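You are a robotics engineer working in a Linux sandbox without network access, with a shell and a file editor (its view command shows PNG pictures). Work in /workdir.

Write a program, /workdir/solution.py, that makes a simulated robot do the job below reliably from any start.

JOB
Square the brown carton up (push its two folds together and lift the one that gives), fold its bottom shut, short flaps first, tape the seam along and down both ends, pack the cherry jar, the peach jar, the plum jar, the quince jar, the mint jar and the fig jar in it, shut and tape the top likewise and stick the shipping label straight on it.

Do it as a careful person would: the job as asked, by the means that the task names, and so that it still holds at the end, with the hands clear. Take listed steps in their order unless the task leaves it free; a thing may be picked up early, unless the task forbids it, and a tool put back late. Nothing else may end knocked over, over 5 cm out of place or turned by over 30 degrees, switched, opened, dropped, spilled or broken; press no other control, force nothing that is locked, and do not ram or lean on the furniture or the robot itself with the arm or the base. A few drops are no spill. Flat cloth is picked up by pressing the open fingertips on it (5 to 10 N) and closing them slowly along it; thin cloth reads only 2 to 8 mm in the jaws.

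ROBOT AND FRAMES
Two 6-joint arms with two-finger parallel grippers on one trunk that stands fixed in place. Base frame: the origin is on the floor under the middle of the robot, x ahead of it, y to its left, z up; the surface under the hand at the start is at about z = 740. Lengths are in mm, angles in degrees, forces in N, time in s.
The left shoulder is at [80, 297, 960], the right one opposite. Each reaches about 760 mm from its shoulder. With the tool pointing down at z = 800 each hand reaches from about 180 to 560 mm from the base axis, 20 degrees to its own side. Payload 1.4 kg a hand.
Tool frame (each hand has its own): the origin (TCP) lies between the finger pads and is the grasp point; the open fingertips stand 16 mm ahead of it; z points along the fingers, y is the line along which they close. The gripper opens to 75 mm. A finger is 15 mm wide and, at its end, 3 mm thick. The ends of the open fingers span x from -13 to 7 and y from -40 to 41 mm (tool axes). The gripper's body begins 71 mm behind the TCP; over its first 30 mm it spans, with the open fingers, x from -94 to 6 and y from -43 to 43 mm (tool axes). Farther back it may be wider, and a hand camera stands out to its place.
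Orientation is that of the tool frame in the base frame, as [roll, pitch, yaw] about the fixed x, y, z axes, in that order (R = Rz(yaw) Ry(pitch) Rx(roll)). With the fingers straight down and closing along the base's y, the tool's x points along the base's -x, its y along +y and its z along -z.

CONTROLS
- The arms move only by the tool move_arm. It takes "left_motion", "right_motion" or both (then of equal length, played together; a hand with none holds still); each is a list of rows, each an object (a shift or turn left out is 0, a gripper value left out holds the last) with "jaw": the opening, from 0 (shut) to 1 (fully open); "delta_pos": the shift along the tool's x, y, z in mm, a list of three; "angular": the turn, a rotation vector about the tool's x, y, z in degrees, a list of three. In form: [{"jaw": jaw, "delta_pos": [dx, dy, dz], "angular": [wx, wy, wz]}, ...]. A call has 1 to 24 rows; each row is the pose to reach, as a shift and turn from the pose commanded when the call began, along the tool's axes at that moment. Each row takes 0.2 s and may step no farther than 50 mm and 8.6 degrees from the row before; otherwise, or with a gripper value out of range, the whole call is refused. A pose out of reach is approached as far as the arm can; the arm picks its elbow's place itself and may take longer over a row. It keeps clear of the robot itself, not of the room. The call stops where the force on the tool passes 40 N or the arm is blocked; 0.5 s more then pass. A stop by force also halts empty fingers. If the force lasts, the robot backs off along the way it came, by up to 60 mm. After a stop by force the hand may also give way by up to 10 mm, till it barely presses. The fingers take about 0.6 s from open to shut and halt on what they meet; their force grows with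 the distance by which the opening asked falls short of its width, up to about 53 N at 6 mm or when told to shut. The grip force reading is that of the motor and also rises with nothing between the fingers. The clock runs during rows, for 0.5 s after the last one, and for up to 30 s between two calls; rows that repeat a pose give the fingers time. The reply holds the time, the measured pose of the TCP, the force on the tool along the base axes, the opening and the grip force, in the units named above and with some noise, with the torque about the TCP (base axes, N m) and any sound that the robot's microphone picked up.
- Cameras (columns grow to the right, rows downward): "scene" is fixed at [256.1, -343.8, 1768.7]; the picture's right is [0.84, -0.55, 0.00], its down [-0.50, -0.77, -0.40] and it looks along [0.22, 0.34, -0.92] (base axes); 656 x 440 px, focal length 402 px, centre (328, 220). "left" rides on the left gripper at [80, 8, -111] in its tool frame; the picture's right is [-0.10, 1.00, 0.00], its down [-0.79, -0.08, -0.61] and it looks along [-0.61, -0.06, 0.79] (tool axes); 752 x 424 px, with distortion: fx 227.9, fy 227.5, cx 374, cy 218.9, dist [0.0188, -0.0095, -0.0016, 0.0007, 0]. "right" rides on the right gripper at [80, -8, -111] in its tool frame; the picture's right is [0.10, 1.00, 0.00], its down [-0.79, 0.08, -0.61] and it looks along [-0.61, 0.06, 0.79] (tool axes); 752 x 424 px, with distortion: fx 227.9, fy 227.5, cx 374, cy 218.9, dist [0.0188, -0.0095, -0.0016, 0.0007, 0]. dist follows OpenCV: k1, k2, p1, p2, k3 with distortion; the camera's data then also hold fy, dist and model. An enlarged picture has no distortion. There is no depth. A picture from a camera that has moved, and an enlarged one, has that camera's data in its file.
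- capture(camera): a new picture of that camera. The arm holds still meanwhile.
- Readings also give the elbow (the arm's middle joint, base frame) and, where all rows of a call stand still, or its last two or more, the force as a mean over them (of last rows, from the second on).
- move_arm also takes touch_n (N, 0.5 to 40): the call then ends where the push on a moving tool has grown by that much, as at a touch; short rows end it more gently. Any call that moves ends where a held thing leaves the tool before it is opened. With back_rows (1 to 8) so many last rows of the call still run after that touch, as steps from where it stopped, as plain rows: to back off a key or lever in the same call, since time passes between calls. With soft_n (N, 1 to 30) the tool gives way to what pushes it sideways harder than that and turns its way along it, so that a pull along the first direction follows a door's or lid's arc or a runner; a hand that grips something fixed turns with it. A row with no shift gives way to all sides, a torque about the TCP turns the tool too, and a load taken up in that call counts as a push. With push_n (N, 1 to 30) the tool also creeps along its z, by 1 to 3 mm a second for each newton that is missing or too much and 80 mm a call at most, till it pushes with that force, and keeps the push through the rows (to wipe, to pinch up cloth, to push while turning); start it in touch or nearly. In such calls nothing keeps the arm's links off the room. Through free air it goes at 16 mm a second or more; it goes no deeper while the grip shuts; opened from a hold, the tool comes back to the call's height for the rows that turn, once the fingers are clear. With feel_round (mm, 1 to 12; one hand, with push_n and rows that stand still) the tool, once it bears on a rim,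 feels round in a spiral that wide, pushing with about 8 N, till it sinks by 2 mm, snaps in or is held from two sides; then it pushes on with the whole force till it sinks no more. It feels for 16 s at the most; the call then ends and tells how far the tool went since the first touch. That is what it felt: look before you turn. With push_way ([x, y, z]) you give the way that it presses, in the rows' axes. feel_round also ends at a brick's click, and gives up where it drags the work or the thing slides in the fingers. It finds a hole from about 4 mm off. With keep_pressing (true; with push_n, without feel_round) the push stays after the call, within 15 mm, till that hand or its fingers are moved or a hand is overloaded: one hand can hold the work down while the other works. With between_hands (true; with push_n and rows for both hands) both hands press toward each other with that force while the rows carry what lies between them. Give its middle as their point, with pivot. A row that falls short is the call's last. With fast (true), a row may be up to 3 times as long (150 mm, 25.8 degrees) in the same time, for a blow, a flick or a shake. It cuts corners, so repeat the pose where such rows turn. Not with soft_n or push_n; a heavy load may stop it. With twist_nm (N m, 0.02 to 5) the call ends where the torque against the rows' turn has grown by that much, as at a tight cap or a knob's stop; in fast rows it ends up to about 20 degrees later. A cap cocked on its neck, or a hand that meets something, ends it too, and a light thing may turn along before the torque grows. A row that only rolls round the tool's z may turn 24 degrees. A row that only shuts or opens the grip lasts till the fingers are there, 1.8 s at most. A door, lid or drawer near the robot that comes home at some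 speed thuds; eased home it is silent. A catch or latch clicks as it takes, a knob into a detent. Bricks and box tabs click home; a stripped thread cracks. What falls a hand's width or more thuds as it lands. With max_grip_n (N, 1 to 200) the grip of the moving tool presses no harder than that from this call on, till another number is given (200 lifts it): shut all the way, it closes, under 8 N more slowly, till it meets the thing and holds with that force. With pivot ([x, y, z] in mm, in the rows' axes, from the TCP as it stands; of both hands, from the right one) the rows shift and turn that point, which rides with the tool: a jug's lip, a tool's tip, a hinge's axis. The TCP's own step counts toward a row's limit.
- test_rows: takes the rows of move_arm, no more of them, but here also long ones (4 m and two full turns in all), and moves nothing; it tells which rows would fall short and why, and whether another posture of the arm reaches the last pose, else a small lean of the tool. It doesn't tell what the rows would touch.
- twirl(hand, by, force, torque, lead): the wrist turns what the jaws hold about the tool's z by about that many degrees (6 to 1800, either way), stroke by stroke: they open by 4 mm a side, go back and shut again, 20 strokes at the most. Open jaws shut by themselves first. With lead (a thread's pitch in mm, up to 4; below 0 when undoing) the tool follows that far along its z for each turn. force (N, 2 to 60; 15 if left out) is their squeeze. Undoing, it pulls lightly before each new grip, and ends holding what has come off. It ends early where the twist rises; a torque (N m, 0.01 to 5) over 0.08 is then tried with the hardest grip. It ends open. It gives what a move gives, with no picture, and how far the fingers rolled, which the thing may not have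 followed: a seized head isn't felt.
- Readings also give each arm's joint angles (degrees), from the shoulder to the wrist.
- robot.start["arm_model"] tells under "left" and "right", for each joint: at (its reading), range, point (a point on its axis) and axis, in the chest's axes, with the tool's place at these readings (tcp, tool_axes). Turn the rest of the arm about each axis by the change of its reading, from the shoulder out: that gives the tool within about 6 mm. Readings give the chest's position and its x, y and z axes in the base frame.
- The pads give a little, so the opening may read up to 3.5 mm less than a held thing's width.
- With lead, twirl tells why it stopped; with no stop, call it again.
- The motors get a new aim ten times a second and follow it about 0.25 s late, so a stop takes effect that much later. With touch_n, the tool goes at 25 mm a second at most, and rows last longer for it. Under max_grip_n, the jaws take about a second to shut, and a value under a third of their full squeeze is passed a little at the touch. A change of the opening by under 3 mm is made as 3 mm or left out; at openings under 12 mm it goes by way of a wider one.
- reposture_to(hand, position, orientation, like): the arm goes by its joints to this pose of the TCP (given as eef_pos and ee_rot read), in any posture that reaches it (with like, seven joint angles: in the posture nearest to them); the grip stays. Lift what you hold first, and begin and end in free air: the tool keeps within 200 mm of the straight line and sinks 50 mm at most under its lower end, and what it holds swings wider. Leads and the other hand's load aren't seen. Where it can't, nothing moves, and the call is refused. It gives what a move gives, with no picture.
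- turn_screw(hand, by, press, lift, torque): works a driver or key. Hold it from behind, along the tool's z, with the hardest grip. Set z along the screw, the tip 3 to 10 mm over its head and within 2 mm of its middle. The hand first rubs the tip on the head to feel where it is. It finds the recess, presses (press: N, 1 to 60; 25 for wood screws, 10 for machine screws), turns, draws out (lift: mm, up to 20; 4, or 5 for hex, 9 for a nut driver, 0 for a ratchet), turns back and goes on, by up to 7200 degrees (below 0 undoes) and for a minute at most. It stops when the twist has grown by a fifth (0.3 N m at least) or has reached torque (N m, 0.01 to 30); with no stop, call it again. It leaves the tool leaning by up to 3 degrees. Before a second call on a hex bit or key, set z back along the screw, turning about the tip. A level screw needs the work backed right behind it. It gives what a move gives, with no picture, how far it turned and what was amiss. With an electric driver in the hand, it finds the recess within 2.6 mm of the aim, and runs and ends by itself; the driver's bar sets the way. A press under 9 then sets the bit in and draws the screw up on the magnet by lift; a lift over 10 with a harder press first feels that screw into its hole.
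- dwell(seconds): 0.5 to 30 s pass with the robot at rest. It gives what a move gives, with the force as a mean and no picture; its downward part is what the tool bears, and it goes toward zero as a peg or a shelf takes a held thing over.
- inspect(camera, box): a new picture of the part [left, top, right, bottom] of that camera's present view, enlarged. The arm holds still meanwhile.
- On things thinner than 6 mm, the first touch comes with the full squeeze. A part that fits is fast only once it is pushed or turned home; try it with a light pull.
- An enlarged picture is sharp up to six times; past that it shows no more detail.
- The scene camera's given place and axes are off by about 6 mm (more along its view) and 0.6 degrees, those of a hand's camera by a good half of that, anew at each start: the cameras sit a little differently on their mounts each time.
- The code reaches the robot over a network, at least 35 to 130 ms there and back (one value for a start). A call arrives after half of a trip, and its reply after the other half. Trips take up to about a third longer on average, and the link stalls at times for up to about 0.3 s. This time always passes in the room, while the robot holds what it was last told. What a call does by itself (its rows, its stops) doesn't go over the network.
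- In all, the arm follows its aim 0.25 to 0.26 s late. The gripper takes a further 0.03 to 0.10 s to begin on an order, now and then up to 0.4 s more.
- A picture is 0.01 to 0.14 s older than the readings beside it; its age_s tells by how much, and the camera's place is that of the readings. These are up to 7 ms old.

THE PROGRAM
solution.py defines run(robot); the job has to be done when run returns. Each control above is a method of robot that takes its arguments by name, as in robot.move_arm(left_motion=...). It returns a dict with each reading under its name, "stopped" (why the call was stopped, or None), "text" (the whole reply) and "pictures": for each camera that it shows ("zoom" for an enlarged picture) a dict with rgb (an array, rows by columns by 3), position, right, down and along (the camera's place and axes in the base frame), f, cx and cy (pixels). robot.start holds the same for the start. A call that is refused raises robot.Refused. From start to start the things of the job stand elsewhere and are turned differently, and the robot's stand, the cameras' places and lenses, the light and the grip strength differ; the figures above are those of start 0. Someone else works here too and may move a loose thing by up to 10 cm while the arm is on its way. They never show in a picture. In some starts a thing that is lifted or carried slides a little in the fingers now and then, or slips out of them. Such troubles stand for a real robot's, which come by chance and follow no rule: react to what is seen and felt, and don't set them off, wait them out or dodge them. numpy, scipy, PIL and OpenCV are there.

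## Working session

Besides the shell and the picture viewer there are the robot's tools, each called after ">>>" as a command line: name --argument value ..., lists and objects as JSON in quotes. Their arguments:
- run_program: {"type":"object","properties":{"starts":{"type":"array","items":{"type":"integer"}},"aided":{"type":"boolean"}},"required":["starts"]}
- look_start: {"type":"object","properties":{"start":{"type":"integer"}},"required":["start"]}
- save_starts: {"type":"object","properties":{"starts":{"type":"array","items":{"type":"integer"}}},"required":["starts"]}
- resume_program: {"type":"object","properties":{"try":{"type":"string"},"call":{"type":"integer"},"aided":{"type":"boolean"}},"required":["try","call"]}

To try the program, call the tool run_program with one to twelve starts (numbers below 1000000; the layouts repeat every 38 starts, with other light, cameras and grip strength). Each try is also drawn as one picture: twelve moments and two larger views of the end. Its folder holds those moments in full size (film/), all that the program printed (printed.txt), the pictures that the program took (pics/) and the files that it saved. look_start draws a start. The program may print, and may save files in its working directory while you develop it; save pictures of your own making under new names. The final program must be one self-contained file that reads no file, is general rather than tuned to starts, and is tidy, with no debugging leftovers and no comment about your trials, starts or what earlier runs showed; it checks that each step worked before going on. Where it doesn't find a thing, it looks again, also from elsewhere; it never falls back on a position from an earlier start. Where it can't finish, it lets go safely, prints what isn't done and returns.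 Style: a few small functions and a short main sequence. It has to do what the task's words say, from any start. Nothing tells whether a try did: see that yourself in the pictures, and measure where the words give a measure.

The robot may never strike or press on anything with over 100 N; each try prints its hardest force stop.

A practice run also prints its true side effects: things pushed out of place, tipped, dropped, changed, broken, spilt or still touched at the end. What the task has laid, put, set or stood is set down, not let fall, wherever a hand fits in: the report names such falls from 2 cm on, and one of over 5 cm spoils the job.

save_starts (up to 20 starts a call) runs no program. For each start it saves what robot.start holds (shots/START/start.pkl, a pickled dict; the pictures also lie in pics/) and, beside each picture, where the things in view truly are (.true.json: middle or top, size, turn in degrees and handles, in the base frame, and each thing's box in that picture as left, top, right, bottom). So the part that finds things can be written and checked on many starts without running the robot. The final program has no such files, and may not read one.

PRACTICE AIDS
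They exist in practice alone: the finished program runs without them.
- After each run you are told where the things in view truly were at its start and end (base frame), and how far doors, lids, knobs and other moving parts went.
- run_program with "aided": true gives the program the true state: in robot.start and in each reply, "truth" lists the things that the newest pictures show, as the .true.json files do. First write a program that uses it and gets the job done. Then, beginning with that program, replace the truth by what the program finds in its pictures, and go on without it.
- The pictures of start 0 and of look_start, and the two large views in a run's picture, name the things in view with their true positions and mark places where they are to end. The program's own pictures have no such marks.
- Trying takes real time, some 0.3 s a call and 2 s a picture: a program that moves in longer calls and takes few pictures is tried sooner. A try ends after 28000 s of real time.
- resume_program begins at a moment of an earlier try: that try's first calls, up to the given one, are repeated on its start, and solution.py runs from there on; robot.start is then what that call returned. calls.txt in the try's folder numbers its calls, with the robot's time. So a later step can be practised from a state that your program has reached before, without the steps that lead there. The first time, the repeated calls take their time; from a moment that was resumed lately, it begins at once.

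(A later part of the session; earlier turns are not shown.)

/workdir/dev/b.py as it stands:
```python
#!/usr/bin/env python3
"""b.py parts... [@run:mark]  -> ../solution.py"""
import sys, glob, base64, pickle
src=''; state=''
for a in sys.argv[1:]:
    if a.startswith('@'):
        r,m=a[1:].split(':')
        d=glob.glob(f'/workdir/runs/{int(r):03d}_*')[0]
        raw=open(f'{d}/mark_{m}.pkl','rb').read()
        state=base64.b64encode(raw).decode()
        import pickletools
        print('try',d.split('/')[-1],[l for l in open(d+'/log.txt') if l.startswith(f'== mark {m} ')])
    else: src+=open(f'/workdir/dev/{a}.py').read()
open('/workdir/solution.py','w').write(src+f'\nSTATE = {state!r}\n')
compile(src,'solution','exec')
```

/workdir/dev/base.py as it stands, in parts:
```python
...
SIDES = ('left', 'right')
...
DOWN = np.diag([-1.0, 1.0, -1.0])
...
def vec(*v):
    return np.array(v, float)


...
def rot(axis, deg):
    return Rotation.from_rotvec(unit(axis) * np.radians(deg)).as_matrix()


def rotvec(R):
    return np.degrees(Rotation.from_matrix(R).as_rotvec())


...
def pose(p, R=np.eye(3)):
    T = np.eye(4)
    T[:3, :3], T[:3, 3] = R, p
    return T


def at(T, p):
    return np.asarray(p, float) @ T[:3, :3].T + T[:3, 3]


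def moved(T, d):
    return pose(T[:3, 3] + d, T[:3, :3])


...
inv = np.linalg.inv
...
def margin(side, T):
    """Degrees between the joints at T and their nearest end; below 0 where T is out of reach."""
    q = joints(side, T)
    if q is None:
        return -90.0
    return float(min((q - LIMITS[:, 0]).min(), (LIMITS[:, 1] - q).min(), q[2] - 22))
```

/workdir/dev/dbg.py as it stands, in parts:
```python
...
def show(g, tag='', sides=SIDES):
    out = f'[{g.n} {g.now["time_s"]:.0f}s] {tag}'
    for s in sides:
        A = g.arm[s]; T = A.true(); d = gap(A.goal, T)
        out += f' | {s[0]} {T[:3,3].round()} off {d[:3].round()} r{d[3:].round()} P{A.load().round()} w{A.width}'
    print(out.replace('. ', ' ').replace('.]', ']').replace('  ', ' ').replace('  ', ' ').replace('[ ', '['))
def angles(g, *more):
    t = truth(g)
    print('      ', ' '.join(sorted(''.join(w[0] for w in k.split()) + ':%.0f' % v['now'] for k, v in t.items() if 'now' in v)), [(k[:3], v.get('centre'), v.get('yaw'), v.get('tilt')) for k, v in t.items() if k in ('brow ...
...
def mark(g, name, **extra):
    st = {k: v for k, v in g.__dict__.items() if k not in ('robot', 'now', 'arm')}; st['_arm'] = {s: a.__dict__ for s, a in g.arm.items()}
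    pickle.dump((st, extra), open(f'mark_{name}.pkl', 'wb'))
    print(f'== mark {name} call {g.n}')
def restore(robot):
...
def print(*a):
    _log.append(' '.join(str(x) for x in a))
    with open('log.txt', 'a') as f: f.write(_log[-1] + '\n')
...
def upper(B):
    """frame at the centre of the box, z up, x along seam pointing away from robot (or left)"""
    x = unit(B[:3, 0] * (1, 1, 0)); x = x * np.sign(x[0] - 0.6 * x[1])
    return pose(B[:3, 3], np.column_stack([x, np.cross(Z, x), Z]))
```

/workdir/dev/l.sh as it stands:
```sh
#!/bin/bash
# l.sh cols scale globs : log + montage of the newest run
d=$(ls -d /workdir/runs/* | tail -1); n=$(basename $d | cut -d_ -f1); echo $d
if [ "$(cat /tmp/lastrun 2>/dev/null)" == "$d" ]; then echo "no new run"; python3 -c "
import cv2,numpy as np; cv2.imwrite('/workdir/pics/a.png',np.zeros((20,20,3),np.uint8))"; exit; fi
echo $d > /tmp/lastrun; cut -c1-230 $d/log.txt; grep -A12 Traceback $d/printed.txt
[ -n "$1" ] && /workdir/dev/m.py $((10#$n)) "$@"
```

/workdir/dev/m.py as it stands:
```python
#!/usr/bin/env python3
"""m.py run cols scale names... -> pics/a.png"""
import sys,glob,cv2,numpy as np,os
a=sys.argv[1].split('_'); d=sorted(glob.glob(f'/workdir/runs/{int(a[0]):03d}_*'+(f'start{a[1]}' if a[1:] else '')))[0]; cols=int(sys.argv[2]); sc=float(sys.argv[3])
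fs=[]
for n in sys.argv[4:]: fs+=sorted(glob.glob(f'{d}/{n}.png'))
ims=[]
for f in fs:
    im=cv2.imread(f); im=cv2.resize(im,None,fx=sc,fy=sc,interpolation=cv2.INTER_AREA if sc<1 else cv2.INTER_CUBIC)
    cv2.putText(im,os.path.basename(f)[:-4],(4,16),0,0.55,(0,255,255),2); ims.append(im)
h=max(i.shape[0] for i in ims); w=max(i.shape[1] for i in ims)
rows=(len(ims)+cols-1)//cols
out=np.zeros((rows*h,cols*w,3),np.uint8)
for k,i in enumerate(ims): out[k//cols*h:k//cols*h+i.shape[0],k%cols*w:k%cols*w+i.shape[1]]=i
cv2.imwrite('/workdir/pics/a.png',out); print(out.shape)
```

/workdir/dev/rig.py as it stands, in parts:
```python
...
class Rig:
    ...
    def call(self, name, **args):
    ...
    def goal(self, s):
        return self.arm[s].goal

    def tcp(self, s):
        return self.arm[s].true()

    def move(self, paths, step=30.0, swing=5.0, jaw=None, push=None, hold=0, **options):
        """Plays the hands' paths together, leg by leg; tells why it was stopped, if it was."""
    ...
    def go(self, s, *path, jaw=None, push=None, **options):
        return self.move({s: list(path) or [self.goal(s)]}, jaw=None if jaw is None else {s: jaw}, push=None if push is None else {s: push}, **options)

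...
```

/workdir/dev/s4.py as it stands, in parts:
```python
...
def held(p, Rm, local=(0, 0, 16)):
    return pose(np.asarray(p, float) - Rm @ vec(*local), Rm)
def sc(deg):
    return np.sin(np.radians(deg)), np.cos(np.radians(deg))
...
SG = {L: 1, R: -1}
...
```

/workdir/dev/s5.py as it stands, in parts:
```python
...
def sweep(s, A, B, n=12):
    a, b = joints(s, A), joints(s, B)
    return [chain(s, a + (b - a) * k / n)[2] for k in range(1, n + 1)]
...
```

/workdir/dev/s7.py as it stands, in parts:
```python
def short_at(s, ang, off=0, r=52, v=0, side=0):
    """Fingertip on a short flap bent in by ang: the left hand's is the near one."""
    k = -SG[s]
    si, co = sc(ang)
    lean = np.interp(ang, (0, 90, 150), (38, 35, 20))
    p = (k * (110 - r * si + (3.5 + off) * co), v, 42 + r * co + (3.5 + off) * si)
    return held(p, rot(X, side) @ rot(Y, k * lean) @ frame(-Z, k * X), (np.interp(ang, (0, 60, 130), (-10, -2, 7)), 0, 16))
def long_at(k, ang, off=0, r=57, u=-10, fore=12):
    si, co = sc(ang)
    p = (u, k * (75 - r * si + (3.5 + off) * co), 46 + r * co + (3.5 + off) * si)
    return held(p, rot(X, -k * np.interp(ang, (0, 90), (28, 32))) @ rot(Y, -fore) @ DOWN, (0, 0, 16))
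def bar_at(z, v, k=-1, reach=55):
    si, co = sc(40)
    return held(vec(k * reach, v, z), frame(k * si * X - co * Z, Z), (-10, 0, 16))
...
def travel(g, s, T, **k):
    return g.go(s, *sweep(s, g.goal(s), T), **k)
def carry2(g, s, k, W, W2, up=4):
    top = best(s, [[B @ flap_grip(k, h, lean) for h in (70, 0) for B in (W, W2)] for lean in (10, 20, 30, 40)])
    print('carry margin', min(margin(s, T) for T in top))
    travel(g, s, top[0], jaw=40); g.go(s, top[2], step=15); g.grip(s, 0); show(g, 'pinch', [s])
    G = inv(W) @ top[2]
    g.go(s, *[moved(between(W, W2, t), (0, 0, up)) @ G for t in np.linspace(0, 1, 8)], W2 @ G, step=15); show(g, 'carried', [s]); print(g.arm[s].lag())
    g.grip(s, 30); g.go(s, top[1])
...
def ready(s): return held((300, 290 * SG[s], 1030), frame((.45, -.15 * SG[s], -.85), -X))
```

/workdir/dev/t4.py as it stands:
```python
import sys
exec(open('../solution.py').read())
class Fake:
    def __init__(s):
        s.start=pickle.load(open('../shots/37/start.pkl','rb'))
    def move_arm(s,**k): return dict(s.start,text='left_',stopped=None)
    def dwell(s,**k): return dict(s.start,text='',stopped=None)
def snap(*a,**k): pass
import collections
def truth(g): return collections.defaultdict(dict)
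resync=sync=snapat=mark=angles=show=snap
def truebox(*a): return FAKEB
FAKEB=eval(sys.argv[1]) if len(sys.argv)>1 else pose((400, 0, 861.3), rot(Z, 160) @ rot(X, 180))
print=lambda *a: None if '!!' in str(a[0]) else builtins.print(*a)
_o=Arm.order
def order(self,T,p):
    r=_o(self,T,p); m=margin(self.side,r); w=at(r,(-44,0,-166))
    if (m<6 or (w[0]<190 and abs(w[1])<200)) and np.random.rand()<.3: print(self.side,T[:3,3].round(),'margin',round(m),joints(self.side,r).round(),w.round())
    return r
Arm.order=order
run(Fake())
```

>>> resume_program --try "043_start37" --call 232 --aided true

```text
start 37: the program ran to its end; ended at 755 s after 116 calls; force stops 0; side effects: none; picture: runs/045_start37/film.png
truly, at the start (base frame, mm): brown carton middle [440.0, 110.0, 742.0], turned -90.0 degrees; cherry jar middle [634.0, 268.0, 770.0], turned 34.0 degrees; brown carton inside top [400.0, 110.0, 818.0], turned -90.0 degrees; peach jar middle [479.0, 336.0, 770.0], turned -90.0 degrees; plum jar middle [425.0, 478.0, 770.0], turned -170.0 degrees; quince jar middle [345.0, 316.0, 770.0], turned 68.0 degrees; mint jar middle [628.0, 180.0, 770.0], turned 109.0 degrees; fig jar middle [629.0, 368.0, 770.0], turned 34.0 degrees; shipping label middle [525.0, -390.0, 815.0], turned -90.0 degrees; brown carton back bottom flap middle [356.0, -40.0, 751.0], turned to 0.0 degrees (shut 90.0, open 0.0); brown carton right bottom flap middle [360.0, -75.0, 744.0], turned to -0.0 degrees (shut 90.0, open 0.0); brown carton left bottom flap middle [360.0, 145.0, 748.0], turned to 0.0 degrees (shut 90.0, open 0.0); brown carton front bottom flap middle [356.0, 110.0, 742.0], turned to 0.0 degrees (shut 90.0, open 0.0); brown carton back wall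 middle [440.0, -40.0, 751.0], turned to 178.0 degrees (shut 90.0, open 0.0); brown carton right wall middle [440.0, -75.0, 744.0], turned to 2.0 degrees (shut 90.0, open 0.0); brown carton left wall middle [440.0, 145.0, 748.0], turned to 2.0 degrees (shut 90.0, open 0.0)
truly, at the end (base frame, mm): brown carton middle [428.0, 108.0, 787.0], turned -31.0 degrees; cherry jar middle [430.0, -30.0, 778.0], turned 159.0 degrees; peach jar middle [408.0, 74.0, 774.0], turned -155.0 degrees; quince jar middle [470.0, 40.0, 778.0], turned -24.0 degrees; shipping label middle [525.0, -390.0, 815.0], turned -90.0 degrees; brown carton left top flap middle [294.0, 99.0, 867.0], turned to 1.3 degrees (shut 90.0, open 0.0); brown carton front top flap middle [429.0, 109.0, 871.0], turned to -0.4 degrees (shut 90.0, open 0.0); red tape gun middle [384.0, -338.0, 769.0], turned -69.0 degrees; brown carton left wall middle [293.0, 99.0, 787.0], turned to 89.7 degrees (shut 90.0, open 0.0); brown carton back top flap middle [351.0, -24.0, 871.0], turned to 0.2 degrees (shut 90.0, open 0.0); brown carton back wall middle [350.0, -24.0, 787.0], turned to 90.3 degrees (shut 90.0, open 0.0); brown carton right top flap middle [486.0, -15.0, 867.0], turned to 0.0 degrees (shut 90.0, open 0.0); label feeder middle [551.0, -390.0, 777.0], turned -90.0 degrees; brown carton right wall middle [486.0, -15.0, 787.0], turned to 89.7 degrees (shut 90.0, open 0.0)
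truly, parts that move: brown carton back bottom flap turns from 90 (shut) to 0 (open) degrees: 0 at the start, 0 to 0 on the way, 0 at the end; brown carton right bottom flap turns from 90 (shut) to 0 (open) degrees: -0 at the start, -0 to -0 on the way, -0 at the end; brown carton left bottom flap turns from 90 (shut) to 0 (open) degrees: 0 at the start, 0 to 0 on the way, 0 at the end; brown carton front bottom flap turns from 90 (shut) to 0 (open) degrees: 0 at the start, 0 to 0 on the way, 0 at the end; brown carton back wall turns from 90 (shut) to 0 (open) degrees: 178 at the start, 90.3 to 178 on the way, 90.3 at the end; brown carton right wall turns from 90 (shut) to 0 (open) degrees: 2 at the start, 2 to 89.7 on the way, 89.7 at the end; brown carton left wall turns from 90 (shut) to 0 (open) degrees: 2 at the start, 2 to 89.7 on the way, 89.7 at the end; brown carton front top flap turns from 90 (shut) to 0 (open) degrees: 0.4 at the start, -0.7 to 0.4 on the way, -0.4 at the end
```

```bash
cd /workdir/dev; ./l.sh 3 0.8 j0 j2 j5 | grep -v 'bw:90'
```

```text
/workdir/runs/045_start37
       box [398.2   0.  787. ] x [-100.   -2.    0.] z [  0.  -0. 100.]
carry margin 53.23395350939016
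[237 490s] pinch | l [397 72 874] off [1 -4 -1] r[-0 -1 1] P[2 0 -2] w2.5
[238 493s] carried | l [429 105 876] off [1 -1 1] r[0 -0 0] P[3 -2 -4] w2.5
[-0.2  0.1  0.4 -0.9 -0.8 -1. ]
       box [389.1  42.  787. ] x [-86.  51.   0.] z [  0.  -0. 100.]
== mark turned call 242
[246 507s] lifted | l [345 317 875] off [-0 1 -0] r[0 -0 -1] P[-0 -0 8] w48.7
[249 518s] in 0 | l [457 43 815] off [1 -4 0] r[0 -0 -1] P[3 0 -4] w48.7
[250 519s] down | l [456 44 807] off [-0 -3 2] r[0 -1 -1] P[3 0 -6] w48.7
       box [389.1  42.  787. ] x [-86.  51.   0.] z [  0.  -0. 100.]
[('qui', [71.0, 39.0, -9.0], 0)]
[260 542s] lifted | l [627 181 867] off [-1 1 -4] r[0 1 1] P[-2 1 5] w48.7
[268 559s] lifted | l [381 331 872] off [1 1 -3] r[-0 -0 -1] P[-0 0 7] w48.7
[272 572s] in 1 | l [360 98 813] off [-2 -5 -1] r[-1 1 -1] P[0 0 -2] w48.7
[273 574s] down | l [362 96 805] off [1 -7 -1] r[-2 -0 -1] P[-0 1 -4] w48.7
       box [389.3  42.  787. ] x [-86.  51.  -0.] z [ -0.  -0. 100.]
[('qui', [71.0, 39.0, -9.0], 0)]
[283 598s] lifted | l [479 335 873] off [0 -1 -2] r[1 0 -1] P[-1 -0 5] w48.7
[286 608s] in 2 | l [408 72 806] off [-1 -3 -0] r[-1 0 -1] P[1 0 -5] w48.7
[287 610s] down | l [409 72 798] off [-1 -4 1] r[-1 0 -1] P[1 0 -5] w48.7
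       box [389.3  42.  787. ] x [-86.  51.  -0.] z [ -0.  -0. 100.]
[('pea', [-0.0, 37.0, -13.0], 0), ('qui', [71.0, 39.0, -9.0], 0)]
[297 634s] lifted | l [632 265 868] off [-2 -3 -3] r[0 1 1] P[-1 0 1] w48.7
[305 652s] lifted | l [383 327 873] off [3 -3 -2] r[-0 -0 -1] P[-1 -0 5] w48.7
[308 663s] in 3 | l [418 -21 812] off [1 -1 -3] r[1 -0 1] P[1 -0 -0] w48.7
[309 664s] down | l [418 -21 806] off [1 -2 0] r[0 -1 1] P[1 -1 -3] w48.7
       box [389.3  42.  787. ] x [-86.  51.  -0.] z [ -0.  -0. 100.]
[('che', [72.0, -41.0, -9.0], 0), ('pea', [-0.0, 37.0, -13.0], 0), ('qui', [71.0, 39.0, -9.0], 0)]
[318 685s] lifted | l [624 370 867] off [-5 2 -4] r[-0 1 1] P[-2 -0 5] w48.4
[326 704s] lifted | l [382 330 875] off [2 0 0] r[1 0 -1] P[-1 -0 4] w48.7
[329 714s] in 4 | l [323 37 814] off [1 1 -1] r[-0 0 -1] P[1 -1 1] w48.7
[330 715s] down | l [324 36 808] off [2 -1 2] r[-1 0 -0] P[-1 -1 -6] w48.7
       box [389.3  42.  787. ] x [-86.  51.  -0.] z [ -0.  -0. 100.]
[('che', [72.0, -41.0, -9.0], 0), ('pea', [-0.0, 37.0, -13.0], 0), ('qui', [71.0, 39.0, -9.0], 0), ('fig', [-68.0, -40.0, -9.0], 0)]
[339 733s] lifted | l [426 480 873] off [1 2 -2] r[1 0 -1] P[-1 -0 4] w48.4
[342 745s] in 5 | l [369 6 805] off [-0 -2 -1] r[-1 -0 0] P[-0 -1 -1] w48.4
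[343 746s] down | l [372 8 799] off [3 -1 1] r[-1 0 0] P[-0 -2 -5] w48.4
       box [389.3  42.  787. ] x [-86.  51.  -0.] z [ -0.  -0. 100.]
[('che', [72.0, -41.0, -9.0], 0), ('pea', [-0.0, 37.0, -13.0], 0), ('qui', [71.0, 39.0, -9.0], 0), ('fig', [-68.0, -40.0, -9.0], 0)]
== mark packed call 348
(352, 1575, 3)
```

```bash
cd /workdir/dev
cat > e13.py <<'E'
def run(robot):
    g, ex = restore(robot); W = ex['W']
    carry2(g, L, 1, W, pose((400, 0, 787.2), rot(Z, -70)), up=0)
    travel(g, L, ready(L)); W = upper(truebox(g, 'a1')); mark(g, 'across', W=W)
    def both(angs, F=0, **k):
        si, co = sc(angs[-1])
        g.move({s: [W @ short_at(s, a, **k) for a in angs] for s in SIDES}, step=12, push={s: W[:3, :3] @ vec(SG[s] * co, 0, -si) * F for s in SIDES})
    g.move({s: sweep(s, g.goal(s), moved(W @ short_at(s, 0, off=25), (0, 0, 60))) for s in SIDES}, jaw={L: 0, R: 0})
    both([0], off=15); both(range(0, 106, 15), 7); show(g, 105); snap(g, 'a2'); angles(g)
    g.call('dwell', seconds=10); both([90, 75, 60]); both([50], off=15); snap(g, 'a3'); angles(g)
    g.move({s: moved(g.goal(s), (0, 0, 70)) for s in SIDES}); travel(g, L, ready(L))
    mark(g, 'shorts', W=W)
    travel(g, R, W @ bar_at(110, 20)); g.go(R, W @ bar_at(72, 20), step=10); show(g, 'bar0', [R]); snap(g, 'b0'); angles(g)
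    g.arm[R].spot = vec(-50, 0, -18)
    g.go(R, W @ bar_at(46, 20), step=5, push=(0, 0, -8)); show(g, 'bar', [R]); snap(g, 'b1'); angles(g)
    travel(g, L, moved(W @ long_at(-1, 0, 25), (0, 0, 70))); g.go(L, W @ long_at(-1, 0, 15), step=15); snap(g, 'b2')
    def fold(angs, F, **k):
        si, co = sc(angs[-1])
        g.go(L, *[W @ long_at(-1, a, **k) for a in angs], step=8, push=W[:3, :3] @ vec(0, co, -si) * F)
    fold([0, 15, 30, 40], 6); show(g, 40); snap(g, 'b3'); angles(g)
    g.go(R, W @ bar_at(70, 22), W @ bar_at(130, 22, reach=30), push=(0, 0, 0), step=12); g.arm[R].spot = vec(0, 0, 12); travel(g, R, ready(R)); snap(g, 'b4'); angles(g)
    fold([55, 70, 80, 90], 10); show(g, 90); snap(g, 'b5'); angles(g)
    g.call('dwell', seconds=10); fold([75, 60, 45], 0); fold([40], 0, off=30); travel(g, L, ready(L))
    W = upper(truebox(g, 'b6')); mark(g, 'long1', W=W)
E
./b.py base rig calv dbg s4 s5 s6 s7 e13 @45:packed; python3 t4.py "pose((400,0,787.2),rot(Z,-70))" 2>&1 | grep -v '^\[' | tail -20
```

```text
try 045_start37 ['== mark packed call 348\n']
carry margin 49.87532377915113
right [ 453. -147.  948.] margin 6 [  12.   35.   67.   82.   50. -102.] [ 469. -211. 1110.]
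```

>>> resume_program --try "045_start37" --call 348 --aided true

```text
start 37: the program ran to its end; ended at 860 s after 40 calls; force stops 1, the hardest at 45 N; side effects: none; picture: runs/046_start37/film.png
truly, at the start (base frame, mm): brown carton middle [440.0, 110.0, 742.0], turned -90.0 degrees; cherry jar middle [634.0, 268.0, 770.0], turned 34.0 degrees; brown carton inside top [400.0, 110.0, 818.0], turned -90.0 degrees; peach jar middle [479.0, 336.0, 770.0], turned -90.0 degrees; plum jar middle [425.0, 478.0, 770.0], turned -170.0 degrees; quince jar middle [345.0, 316.0, 770.0], turned 68.0 degrees; mint jar middle [628.0, 180.0, 770.0], turned 109.0 degrees; fig jar middle [629.0, 368.0, 770.0], turned 34.0 degrees; shipping label middle [525.0, -390.0, 815.0], turned -90.0 degrees; brown carton back bottom flap middle [356.0, -40.0, 751.0], turned to 0.0 degrees (shut 90.0, open 0.0); brown carton right bottom flap middle [360.0, -75.0, 744.0], turned to -0.0 degrees (shut 90.0, open 0.0); brown carton left bottom flap middle [360.0, 145.0, 748.0], turned to 0.0 degrees (shut 90.0, open 0.0); brown carton front bottom flap middle [356.0, 110.0, 742.0], turned to 0.0 degrees (shut 90.0, open 0.0); brown carton back wall middle [440.0, -40.0, 751.0], turned to 178.0 degrees (shut 90.0, open 0.0); brown carton right wall middle [440.0, -75.0, 744.0], turned to 2.0 degrees (shut 90.0, open 0.0); brown carton left wall middle [440.0, 145.0, 748.0], turned to 2.0 degrees (shut 90.0, open 0.0)
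truly, at the end (base frame, mm): brown carton middle [496.0, -9.0, 787.0], turned -68.0 degrees; cherry jar middle [413.0, -119.0, 778.0], turned 122.0 degrees; peach jar middle [459.0, -23.0, 774.0], turned 168.0 degrees; quince jar middle [488.0, -88.0, 778.0], turned -61.0 degrees; mint jar middle [439.0, 40.0, 778.0], turned -39.0 degrees; shipping label middle [525.0, -390.0, 815.0], turned -90.0 degrees; brown carton back top flap middle [353.0, -67.0, 871.0], turned to -1.5 degrees (shut 90.0, open 0.0); brown carton left top flap middle [383.0, 66.0, 867.0], turned to -0.3 degrees (shut 90.0, open 0.0); red tape gun middle [384.0, -338.0, 769.0], turned -69.0 degrees; brown carton right top flap middle [456.0, -114.0, 853.0], turned to 50.5 degrees (shut 90.0, open 0.0); brown carton right wall middle [467.0, -141.0, 787.0], turned to 89.7 degrees (shut 90.0, open 0.0); brown carton back wall middle [354.0, -67.0, 787.0], turned to 90.3 degrees (shut 90.0, open 0.0); brown carton left wall middle [383.0, 66.0, 787.0], turned to 89.7 degrees (shut 90.0, open 0.0); label feeder middle [551.0, -390.0, 777.0], turned -90.0 degrees; brown carton front top flap middle [495.0, -9.0, 871.0], turned to 1.1 degrees (shut 90.0, open 0.0)
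truly, parts that move: brown carton back bottom flap turns from 90 (shut) to 0 (open) degrees: 0 at the start, 0 to 0 on the way, 0 at the end; brown carton right bottom flap turns from 90 (shut) to 0 (open) degrees: -0 at the start, -0 to -0 on the way, -0 at the end; brown carton left bottom flap turns from 90 (shut) to 0 (open) degrees: 0 at the start, 0 to 89.8 on the way, 89.7 at the end; brown carton front bottom flap turns from 90 (shut) to 0 (open) degrees: 0 at the start, 0 to 0 on the way, 0 at the end; brown carton back wall turns from 90 (shut) to 0 (open) degrees: 178 at the start, 90.3 to 178 on the way, 90.3 at the end; brown carton right wall turns from 90 (shut) to 0 (open) degrees: 2 at the start, 2 to 89.7 on the way, 89.7 at the end; brown carton left wall turns from 90 (shut) to 0 (open) degrees: 2 at the start, 2 to 89.7 on the way, 89.7 at the end; brown carton front top flap turns from 90 (shut) to 0 (open) degrees: 0.4 at the start, -0.7 to 1.1 on the way, 1.1 at the end
```

```bash
cd /workdir/dev; ./l.sh 4 0.6 a1 a2 a3 b0 b1 b3 b4 b6
```

```text
/workdir/runs/046_start37
carry margin 49.87532377915113
[351 761s] pinch | l [429 105 872] off [1 -3 -3] r[0 -0 -0] P[-0 1 1] w2.5
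[352 765s] carried | l [479 26 875] off [7 -0 -1] r[-0 -1 1] P[-4 2 3] w2.5
[ 0.1  0.  -0.3  2.7 -1.8 -1.7]
       btf:0 bw:90 ftf:1 ltf:1 lw:90 rtf:0 rw:90 [('bro', [477.0, 30.0, 787.0], -68.0, 90)]
       box [405.5   1.2 787. ] x [-37.  93.  -0.] z [  0.   0. 100.]
== mark across call 356
   >> ['stopped in row 16 (left hand): the force on the tool passed its limit at 45 N (the readings are from after the stop); the commanded pose is now the measured one']
[360 785s] 105 | l [348 110 838] off [0 0 0] r[0 0 0] P[-0 -0 -0] w0.0 | r [439 -79 843] off [0 0 0] r[0 0 0] P[0 0 -0] w0.0
       btf:0 bw:90 ftf:1 lbf:90 ltf:23 lw:90 rtf:93 rw:90 [('bro', [477.0, 30.0, 787.0], -68.0, 90)]
       btf:0 bw:90 ftf:1 ltf:11 lw:90 rtf:51 rw:90 [('bro', [496.0, -9.0, 787.0], -68.0, 90)]
== mark shorts call 367
[370 819s] bar0 | r [396 69 914] off [-9 11 36] r[10 4 2] P[3 7 -15] w0.0
       btf:0 bw:90 ftf:1 ltf:0 lw:90 rtf:51 rw:90 [('bro', [496.0, -9.0, 787.0], -68.0, 90)]
[372 821s] bar | r [389 83 906] off [-15 25 54] r[16 6 3] P[8 -4 -31] w0.0
       btf:0 bw:90 ftf:1 ltf:-14 lw:90 rtf:51 rw:90 [('bro', [496.0, -9.0, 787.0], -68.0, 90)]
   >> ['left hand out of reach, approached as far as the arm can: row 21 (row 21: the arm would meet the other arm; short by 12.0 mm and 2.0 degrees)']
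   >> ['left hand out of reach, approached as far as the arm can: row 1 (row 1: the arm would meet the other arm; short by 14.0 mm and 3.0 degrees)']
   >> ['left hand out of reach, approached as far as the arm can: row 1 (row 1: the arm would meet the other arm; short by 10.0 mm and 2.0 degrees)']
[377 827s] 40 | l [332 26 989] off [0 0 0] r[0 0 0] P[0 -0 -0] w0.0 | r [389 83 905] off [-15 26 54] r[17 6 3] P[8 -5 -30] w0.0
       btf:0 bw:90 ftf:1 ltf:-14 lw:90 rtf:51 rw:90 [('bro', [496.0, -9.0, 787.0], -68.0, 90)]
       btf:0 bw:90 ftf:1 ltf:-0 lw:90 rtf:51 rw:90 [('bro', [496.0, -9.0, 787.0], -68.0, 90)]
[382 840s] 90 | l [389 18 867] off [13 14 17] r[5 -4 -1] P[4 -3 -21] w0.0 | r [290 -297 1042] off [-3 -4 -2] r[-1 0 1] P[-1 -0 1] w0.0
       btf:4 bw:90 ftf:1 ltf:-0 lw:90 rtf:50 rw:90 [('bro', [496.0, -9.0, 787.0], -68.0, 90)]
       btf:-2 bw:90 ftf:1 ltf:-0 lw:90 rtf:50 rw:90 [('bro', [496.0, -9.0, 787.0], -68.0, 90)]
       box [425.  -37.7 787. ] x [-38.  93.   0.] z [ -0.  -0. 100.]
== mark long1 call 388
(528, 1576, 3)
```

View /workdir/pics/a.png

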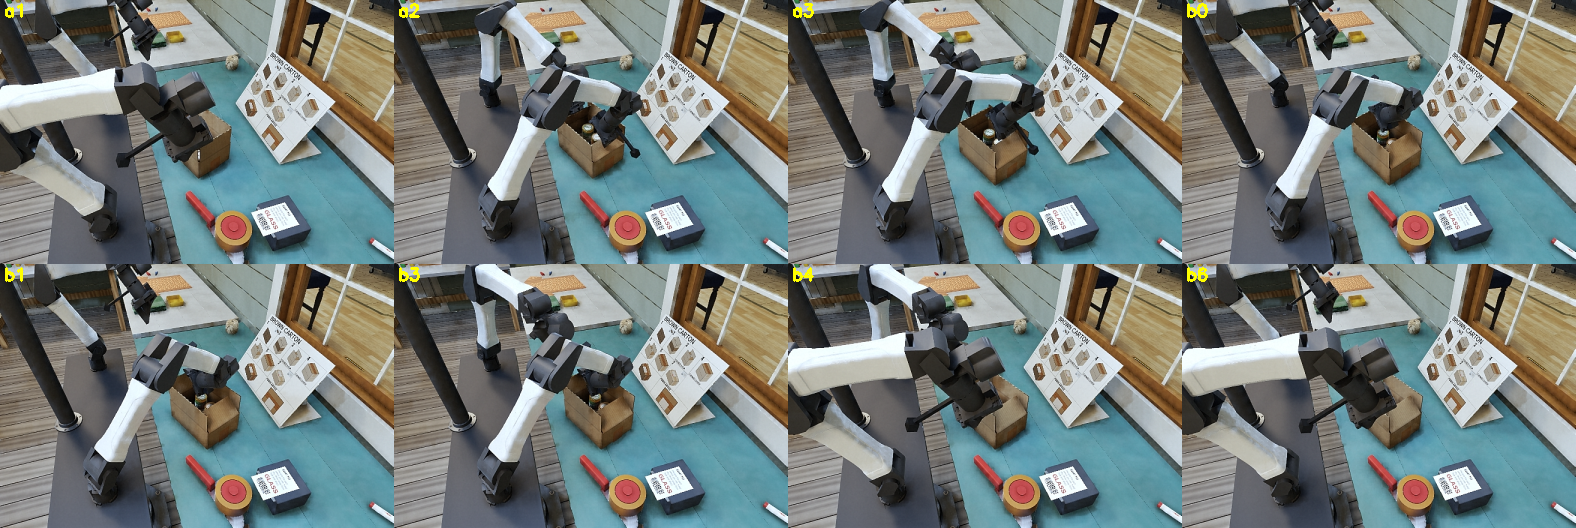

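```bash
cd /workdir/dev
cat >> s7.py <<'E'
def fold(g, W, jobs, angs, F=None, log=True):
    """jobs: side -> (pose function of the angle, inward unit vector in W)"""
    F = F or {s: 3.0 for s in jobs}
    for a in angs:
        si, co = sc(a)
        n = {s: W[:3, :3] @ (inward * co - si * Z) for s, (_, inward) in jobs.items()}
        stop = g.move({s: W @ f(a) for s, (f, _) in jobs.items()}, step=7, push={s: n[s] * F[s] for s in jobs})
        lag = {s: (at(g.goal(s), g.arm[s].spot) - at(g.tcp(s), g.arm[s].spot)) for s in jobs}
        if log: print(a, {s[0]: (round(F[s], 1), round(lag[s] @ n[s]), round(lag[s] @ W[:3, :3] @ (jobs[s][1] * si + co * Z))) for s in jobs})
        if stop: return stop
        for s in jobs: F[s] = float(np.clip(F[s] + 0.4 * lag[s] @ n[s], 0, 18))
E
cat > e13.py <<'E'
def run(robot):
    g, ex = restore(robot); W = ex['W']
    jobs = {s: (lambda a, s=s: short_at(s, a), SG[s] * X) for s in SIDES}
    def free(angs, **k): g.move({s: [W @ short_at(s, a, **k) for a in angs] for s in SIDES}, step=12, push={s: (0, 0, 0) for s in SIDES})
    g.move({s: sweep(s, g.goal(s), moved(W @ short_at(s, 0, off=25), (0, 0, 60))) for s in SIDES}, jaw={L: 0, R: 0})
    free([0], off=15); free([0]); fold(g, W, jobs, range(10, 111, 10)); show(g, 105); snap(g, 'a2'); angles(g)
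    g.call('dwell', seconds=10); free([90, 75, 60]); free([50], off=15); snap(g, 'a3'); angles(g)
    g.move({s: moved(g.goal(s), (0, 0, 70)) for s in SIDES}); travel(g, L, ready(L))
    W = upper(truebox(g)); mark(g, 'shorts', W=W)
    travel(g, R, W @ bar_at(110, 20)); g.go(R, W @ bar_at(72, 20), step=10); show(g, 'bar0', [R]); snap(g, 'b0'); angles(g)
    g.arm[R].spot = vec(-50, 0, -18)
    g.go(R, W @ bar_at(46, 20), step=5, push=(0, 0, -8)); show(g, 'bar', [R]); snap(g, 'b1'); angles(g); mark(g, 'bar', W=W)
    travel(g, L, moved(W @ long_at(-1, 0, 25), (0, 0, 70))); g.go(L, W @ long_at(-1, 0, 15), W @ long_at(-1, 0), step=15); snap(g, 'b2')
    job = {L: (lambda a: long_at(-1, a), Y)}; F = {L: 3}
    fold(g, W, job, (10, 20, 30, 40), F); show(g, 40); snap(g, 'b3'); angles(g)
    g.go(R, W @ bar_at(70, 22), W @ bar_at(130, 22, reach=30), push=(0, 0, 0), step=12); g.arm[R].spot = vec(0, 0, 12); travel(g, R, ready(R)); snap(g, 'b4'); angles(g)
    fold(g, W, job, (50, 60, 70, 80, 90), F); show(g, 90); snap(g, 'b5'); angles(g)
    g.call('dwell', seconds=10); g.go(L, *[W @ long_at(-1, a) for a in (75, 60, 45)], W @ long_at(-1, 40, 30), push=(0, 0, 0), step=12); travel(g, L, ready(L))
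    W = upper(truebox(g, 'b6')); mark(g, 'long1', W=W)
E
./b.py base rig calv dbg s4 s5 s6 s7 e13 @46:across
```

```text
try 046_start37 ['== mark across call 356\n']
```

>>> resume_program --try "046_start37" --call 356 --aided true

```text
start 37: the program ran to its end; ended at 871 s after 47 calls; force stops 0; side effects: none; picture: runs/047_start37/film.png
truly, at the start (base frame, mm): brown carton middle [440.0, 110.0, 742.0], turned -90.0 degrees; cherry jar middle [634.0, 268.0, 770.0], turned 34.0 degrees; brown carton inside top [400.0, 110.0, 818.0], turned -90.0 degrees; peach jar middle [479.0, 336.0, 770.0], turned -90.0 degrees; plum jar middle [425.0, 478.0, 770.0], turned -170.0 degrees; quince jar middle [345.0, 316.0, 770.0], turned 68.0 degrees; mint jar middle [628.0, 180.0, 770.0], turned 109.0 degrees; fig jar middle [629.0, 368.0, 770.0], turned 34.0 degrees; shipping label middle [525.0, -390.0, 815.0], turned -90.0 degrees; brown carton back bottom flap middle [356.0, -40.0, 751.0], turned to 0.0 degrees (shut 90.0, open 0.0); brown carton right bottom flap middle [360.0, -75.0, 744.0], turned to -0.0 degrees (shut 90.0, open 0.0); brown carton left bottom flap middle [360.0, 145.0, 748.0], turned to 0.0 degrees (shut 90.0, open 0.0); brown carton front bottom flap middle [356.0, 110.0, 742.0], turned to 0.0 degrees (shut 90.0, open 0.0); brown carton back wall middle [440.0, -40.0, 751.0], turned to 178.0 degrees (shut 90.0, open 0.0); brown carton right wall middle [440.0, -75.0, 744.0], turned to 2.0 degrees (shut 90.0, open 0.0); brown carton left wall middle [440.0, 145.0, 748.0], turned to 2.0 degrees (shut 90.0, open 0.0)
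truly, at the end (base frame, mm): brown carton middle [477.0, 30.0, 787.0], turned -68.0 degrees; cherry jar middle [393.0, -80.0, 778.0], turned 121.0 degrees; peach jar middle [440.0, 15.0, 774.0], turned 167.0 degrees; plum jar middle [370.0, -14.0, 774.0], turned -114.0 degrees; quince jar middle [468.0, -50.0, 778.0], turned -62.0 degrees; mint jar middle [420.0, 79.0, 778.0], turned -39.0 degrees; shipping label middle [525.0, -390.0, 815.0], turned -90.0 degrees; red tape gun middle [384.0, -338.0, 769.0], turned -69.0 degrees; brown carton left top flap middle [377.0, 74.0, 847.0], turned to 62.7 degrees (shut 90.0, open 0.0); brown carton back top flap middle [333.0, -27.0, 871.0], turned to -1.5 degrees (shut 90.0, open 0.0); brown carton left wall middle [364.0, 105.0, 787.0], turned to 89.8 degrees (shut 90.0, open 0.0); brown carton right top flap middle [434.0, -71.0, 846.0], turned to 63.4 degrees (shut 90.0, open 0.0); brown carton right wall middle [447.0, -103.0, 787.0], turned to 89.8 degrees (shut 90.0, open 0.0); brown carton front top flap middle [476.0, 29.0, 871.0], turned to 1.1 degrees (shut 90.0, open 0.0); brown carton back wall middle [334.0, -27.0, 787.0], turned to 90.2 degrees (shut 90.0, open 0.0); label feeder middle [551.0, -390.0, 777.0], turned -90.0 degrees
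truly, parts that move: brown carton back bottom flap turns from 90 (shut) to 0 (open) degrees: 0 at the start, 0 to 0 on the way, 0 at the end; brown carton right bottom flap turns from 90 (shut) to 0 (open) degrees: -0 at the start, -0 to 89.8 on the way, 89.7 at the end; brown carton left bottom flap turns from 90 (shut) to 0 (open) degrees: 0 at the start, 0 to 89.7 on the way, 89.7 at the end; brown carton front bottom flap turns from 90 (shut) to 0 (open) degrees: 0 at the start, 0 to 0 on the way, 0 at the end; brown carton back wall turns from 90 (shut) to 0 (open) degrees: 178 at the start, 90.2 to 178 on the way, 90.2 at the end; brown carton right wall turns from 90 (shut) to 0 (open) degrees: 2 at the start, 2 to 89.8 on the way, 89.8 at the end; brown carton left wall turns from 90 (shut) to 0 (open) degrees: 2 at the start, 2 to 89.8 on the way, 89.8 at the end; brown carton left top flap turns from 90 (shut) to 0 (open) degrees: 1.3 at the start, 1.3 to 105.6 on the way, 62.7 at the end
```

```bash
cd /workdir/dev; ./l.sh 4 0.6 a2 a3 b0 b1 b2 b3 b4 b6
```

```text
/workdir/runs/047_start37
10 {'l': (3.0, -2, -1), 'r': (3.0, 1, 1)}
20 {'l': (2.4, 4, 4), 'r': (3.2, 5, 6)}
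30 {'l': (3.8, 5, 5), 'r': (5.2, 2, 8)}
40 {'l': (5.7, 0, 6), 'r': (6.0, 0, 10)}
50 {'l': (5.6, -1, 8), 'r': (6.2, 1, 11)}
60 {'l': (5.2, 0, 9), 'r': (6.6, -1, 12)}
70 {'l': (5.2, -1, 9), 'r': (6.2, -2, 13)}
80 {'l': (4.6, -3, 10), 'r': (5.4, -4, 14)}
90 {'l': (3.3, -4, 9), 'r': (3.9, -6, 14)}
100 {'l': (1.5, -3, 4), 'r': (1.5, -3, 6)}
110 {'l': (0.3, 4, -4), 'r': (0.3, 0, 4)}
[371 794s] 105 | l [383 56 833] off [2 -5 3] r[-1 -0 0] P[-0 1 -2] w0.0 | r [430 -61 832] off [1 -3 1] r[-1 -0 -1] P[1 2 -6] w0.0
       btf:0 bw:90 ftf:1 ltf:106 lw:90 rbf:90 rtf:106 rw:90 [('bro', [477.0, 30.0, 787.0], -68.0, 90)]
       btf:0 bw:90 ftf:1 ltf:63 lw:90 rbf:90 rtf:63 rw:90 [('bro', [477.0, 30.0, 787.0], -68.0, 90)]
       btf:0 bw:90 ftf:1 ltf:63 lw:90 rbf:90 rtf:63 rw:90 [('bro', [477.0, 30.0, 787.0], -68.0, 90)]
       box [405.5   1.1 787.1] x [-37.  93.  -0.] z [ -0.   0. 100.]
== mark shorts call 379
[382 827s] bar0 | r [403 61 881] off [-2 4 3] r[0 1 -0] P[0 2 -1] w0.0
       btf:0 bw:90 ftf:1 ltf:63 lw:90 rbf:90 rtf:64 rw:90 [('bro', [477.0, 30.0, 787.0], -68.0, 90)]
[384 829s] bar | r [402 61 850] off [-2 4 -2] r[1 1 -0] P[0 -0 -5] w0.0
       btf:0 bw:90 ftf:1 lbf:90 ltf:86 lw:90 rbf:90 rtf:91 rw:90 [('bro', [477.0, 30.0, 787.0], -68.0, 90)]
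== mark bar call 385
   >> ['left hand out of reach, approached as far as the arm can: row 21 (row 21: the arm would meet the other arm; short by 10.0 mm and 2.0 degrees)']
   >> ['left hand out of reach, approached as far as the arm can: row 1 (row 1: the arm would meet the other arm; short by 18.0 mm and 3.0 degrees)']
   >> ['left hand out of reach, approached as far as the arm can: row 1 (row 1: the arm would meet the other arm; short by 9.0 mm and 3.0 degrees)']
10 {'l': (3, 0, 0)}
[389 836s] 40 | l [332 26 992] off [0 0 0] r[0 0 0] P[0 0 -0] w0.0 | r [403 61 849] off [-2 4 -3] r[0 1 -0] P[0 -0 -5] w0.0
       btf:0 bw:90 ftf:1 lbf:90 ltf:88 lw:90 rbf:90 rtf:91 rw:90 [('bro', [477.0, 30.0, 787.0], -68.0, 90)]
       btf:0 bw:90 ftf:1 ltf:63 lw:90 rbf:90 rtf:63 rw:90 [('bro', [477.0, 30.0, 787.0], -68.0, 90)]
50 {'l': (3, -3, -3)}
60 {'l': (1.7, 0, -5)}
70 {'l': (1.5, -1, -10)}
80 {'l': (1.3, 10, -18)}
90 {'l': (5.4, 17, -14)}
[398 852s] 90 | l [386 14 866] off [10 10 16] r[5 -4 -1] P[6 -2 -18] w0.0 | r [292 -294 1041] off [-1 -1 -3] r[-1 1 0] P[-3 -2 5] w0.0
       btf:6 bw:90 ftf:1 ltf:63 lw:90 rbf:90 rtf:63 rw:90 [('bro', [477.0, 30.0, 787.0], -68.0, 90)]
       btf:-2 bw:90 ftf:1 ltf:63 lw:90 rtf:63 rw:90 [('bro', [477.0, 30.0, 787.0], -68.0, 90)]
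       box [405.5   1.2 787. ] x [-37.  93.  -0.] z [  0.   0. 100.]
== mark long1 call 403
(528, 1576, 3)
```

View /workdir/pics/a.png

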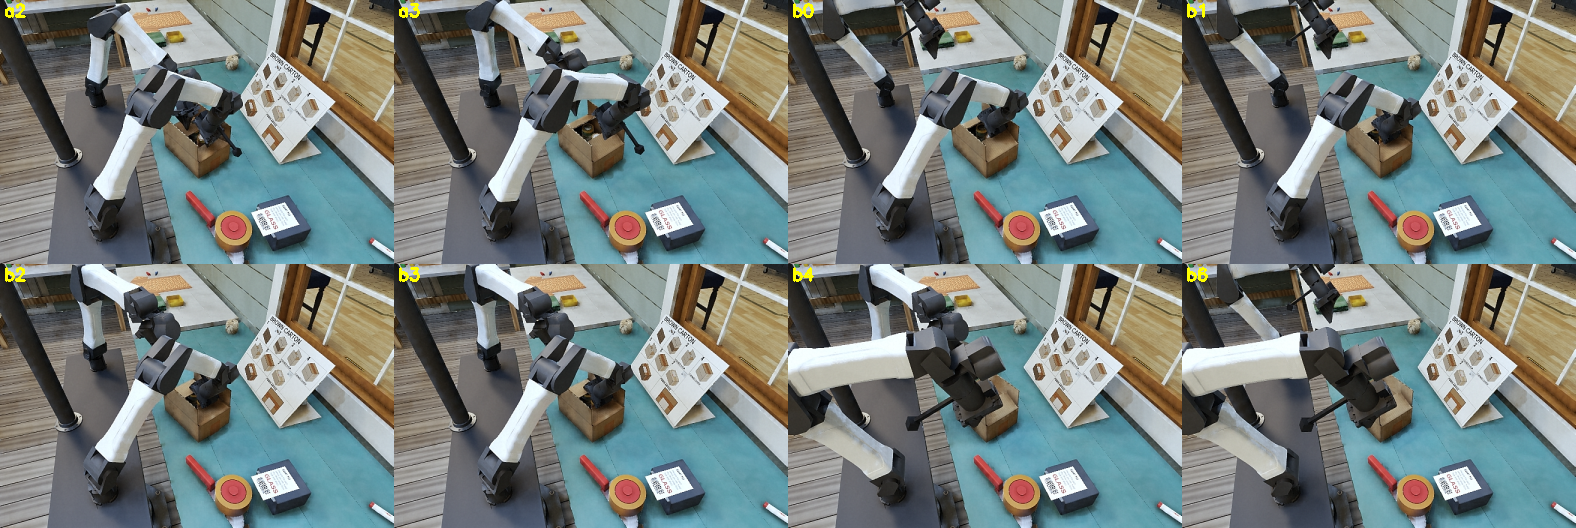

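```bash
cd /workdir/dev
cat >> dbg.py <<'E'
def probe(g, s, *Ts):
    rows = [inv(g.arm[s].told) @ T for T in Ts]
    r = g.call('test_rows', **{s + '_motion': [{'delta_pos': D[:3, 3].tolist(), 'angular': rotvec(D[:3, :3]).tolist()} for D in rows]})
    return r['text'].replace('\n', ' ')[:200]
E
cat > e14.py <<'E'
def long_at2(k, ang, u, lean, fore, spin, off=0, r=57):
    si, co = sc(ang)
    p = (u, k * (75 - r * si + (3.5 + off) * co), 46 + r * co + (3.5 + off) * si)
    return held(p, rot(X, -k * lean) @ rot(Y, -fore) @ rot(Z, spin) @ DOWN, (0, 0, 16))
def run(robot):
    g, ex = restore(robot); W = ex['W']
    for u, lean, fore, spin in ((-40, 30, 12, 0), (-80, 30, 12, 0), (-80, 30, 30, 0), (-80, 20, 45, 0), (-50, 20, 45, 0), (-50, 40, 30, 0), (-80, 45, 12, 0), (-60, 30, 30, -40), (-60, 30, 30, 40)):
        P = [moved(W @ long_at2(-1, 0, u, lean, fore, spin, 25), (0, 0, 60)), W @ long_at2(-1, 0, u, lean, fore, spin, 15), W @ long_at2(-1, 20, u, lean, fore, spin), W @ long_at2(-1, 45, u, lean, fore, spin)]
        print(u, lean, fore, spin, round(min(margin(L, T) for T in P)), probe(g, L, *P))
E
./b.py base rig calv dbg s4 s5 s6 s7 e14 @47:bar
```

```text
try 047_start37 ['== mark bar call 385\n']
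```

>>> resume_program --try "047_start37" --call 385 --aided true

```text
start 37: the program ran to its end; ended at 830 s after 9 calls; force stops 0; side effects: post carton left top is still touched; post carton right top is still touched; picture: runs/048_start37/film.png
truly, at the start (base frame, mm): brown carton middle [440.0, 110.0, 742.0], turned -90.0 degrees; cherry jar middle [634.0, 268.0, 770.0], turned 34.0 degrees; brown carton inside top [400.0, 110.0, 818.0], turned -90.0 degrees; peach jar middle [479.0, 336.0, 770.0], turned -90.0 degrees; plum jar middle [425.0, 478.0, 770.0], turned -170.0 degrees; quince jar middle [345.0, 316.0, 770.0], turned 68.0 degrees; mint jar middle [628.0, 180.0, 770.0], turned 109.0 degrees; fig jar middle [629.0, 368.0, 770.0], turned 34.0 degrees; shipping label middle [525.0, -390.0, 815.0], turned -90.0 degrees; brown carton back bottom flap middle [356.0, -40.0, 751.0], turned to 0.0 degrees (shut 90.0, open 0.0); brown carton right bottom flap middle [360.0, -75.0, 744.0], turned to -0.0 degrees (shut 90.0, open 0.0); brown carton left bottom flap middle [360.0, 145.0, 748.0], turned to 0.0 degrees (shut 90.0, open 0.0); brown carton front bottom flap middle [356.0, 110.0, 742.0], turned to 0.0 degrees (shut 90.0, open 0.0); brown carton back wall middle [440.0, -40.0, 751.0], turned to 178.0 degrees (shut 90.0, open 0.0); brown carton right wall middle [440.0, -75.0, 744.0], turned to 2.0 degrees (shut 90.0, open 0.0); brown carton left wall middle [440.0, 145.0, 748.0], turned to 2.0 degrees (shut 90.0, open 0.0)
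truly, at the end (base frame, mm): brown carton middle [477.0, 30.0, 787.0], turned -68.0 degrees; cherry jar middle [393.0, -80.0, 778.0], turned 121.0 degrees; peach jar middle [440.0, 15.0, 774.0], turned 167.0 degrees; plum jar middle [370.0, -14.0, 774.0], turned -114.0 degrees; quince jar middle [468.0, -50.0, 778.0], turned -62.0 degrees; mint jar middle [420.0, 79.0, 778.0], turned -39.0 degrees; shipping label middle [525.0, -390.0, 815.0], turned -90.0 degrees; brown carton left top flap middle [378.0, 70.0, 831.0], turned to 86.6 degrees (shut 90.0, open 0.0); brown carton front top flap middle [476.0, 30.0, 871.0], turned to 1.1 degrees (shut 90.0, open 0.0); brown carton left wall middle [364.0, 105.0, 787.0], turned to 89.7 degrees (shut 90.0, open 0.0); brown carton left bottom flap middle [378.0, 70.0, 745.0], turned to 89.7 degrees (shut 90.0, open 0.0); brown carton back top flap middle [334.0, -27.0, 871.0], turned to 0.2 degrees (shut 90.0, open 0.0); brown carton front bottom flap middle [441.0, 16.0, 742.0], turned to 90.0 degrees (shut 90.0, open 0.0); brown carton back wall middle [334.0, -27.0, 787.0], turned to 90.3 degrees (shut 90.0, open 0.0); brown carton right top flap middle [432.0, -67.0, 829.0], turned to 90.7 degrees (shut 90.0, open 0.0); brown carton back bottom flap middle [370.0, -13.0, 742.0], turned to 90.0 degrees (shut 90.0, open 0.0)
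truly, parts that move: brown carton back bottom flap turns from 90 (shut) to 0 (open) degrees: 0 at the start, 0 to 90 on the way, 90 at the end; brown carton right bottom flap turns from 90 (shut) to 0 (open) degrees: -0 at the start, -0 to 89.8 on the way, 89.7 at the end; brown carton left bottom flap turns from 90 (shut) to 0 (open) degrees: 0 at the start, 0 to 89.7 on the way, 89.7 at the end; brown carton front bottom flap turns from 90 (shut) to 0 (open) degrees: 0 at the start, 0 to 90 on the way, 90 at the end; brown carton back wall turns from 90 (shut) to 0 (open) degrees: 178 at the start, 90.3 to 178 on the way, 90.3 at the end; brown carton right wall turns from 90 (shut) to 0 (open) degrees: 2 at the start, 2 to 89.7 on the way, 89.7 at the end; brown carton left wall turns from 90 (shut) to 0 (open) degrees: 2 at the start, 2 to 89.7 on the way, 89.7 at the end; brown carton left top flap turns from 90 (shut) to 0 (open) degrees: 1.3 at the start, 1.3 to 105.6 on the way, 86.6 at the end
```

```bash
cd /workdir/dev; ./l.sh
```

```text
/workdir/runs/048_start37
-40 30 12 0 33 left hand would fall short: row 1, 2, 3, 4 (row 1: the arm would meet the other arm; short by 36.0 mm and 9.0 degrees; another posture of the arm reaches the last pose)
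-80 30 12 0 35 every row is in reach
-80 30 30 0 40 every row is in reach
-80 20 45 0 28 every row is in reach
-50 20 45 0 34 every row is in reach
-50 40 30 0 42 every row is in reach
-80 45 12 0 39 every row is in reach
-60 30 30 -40 39 every row is in reach
-60 30 30 40 45 every row is in reach
```

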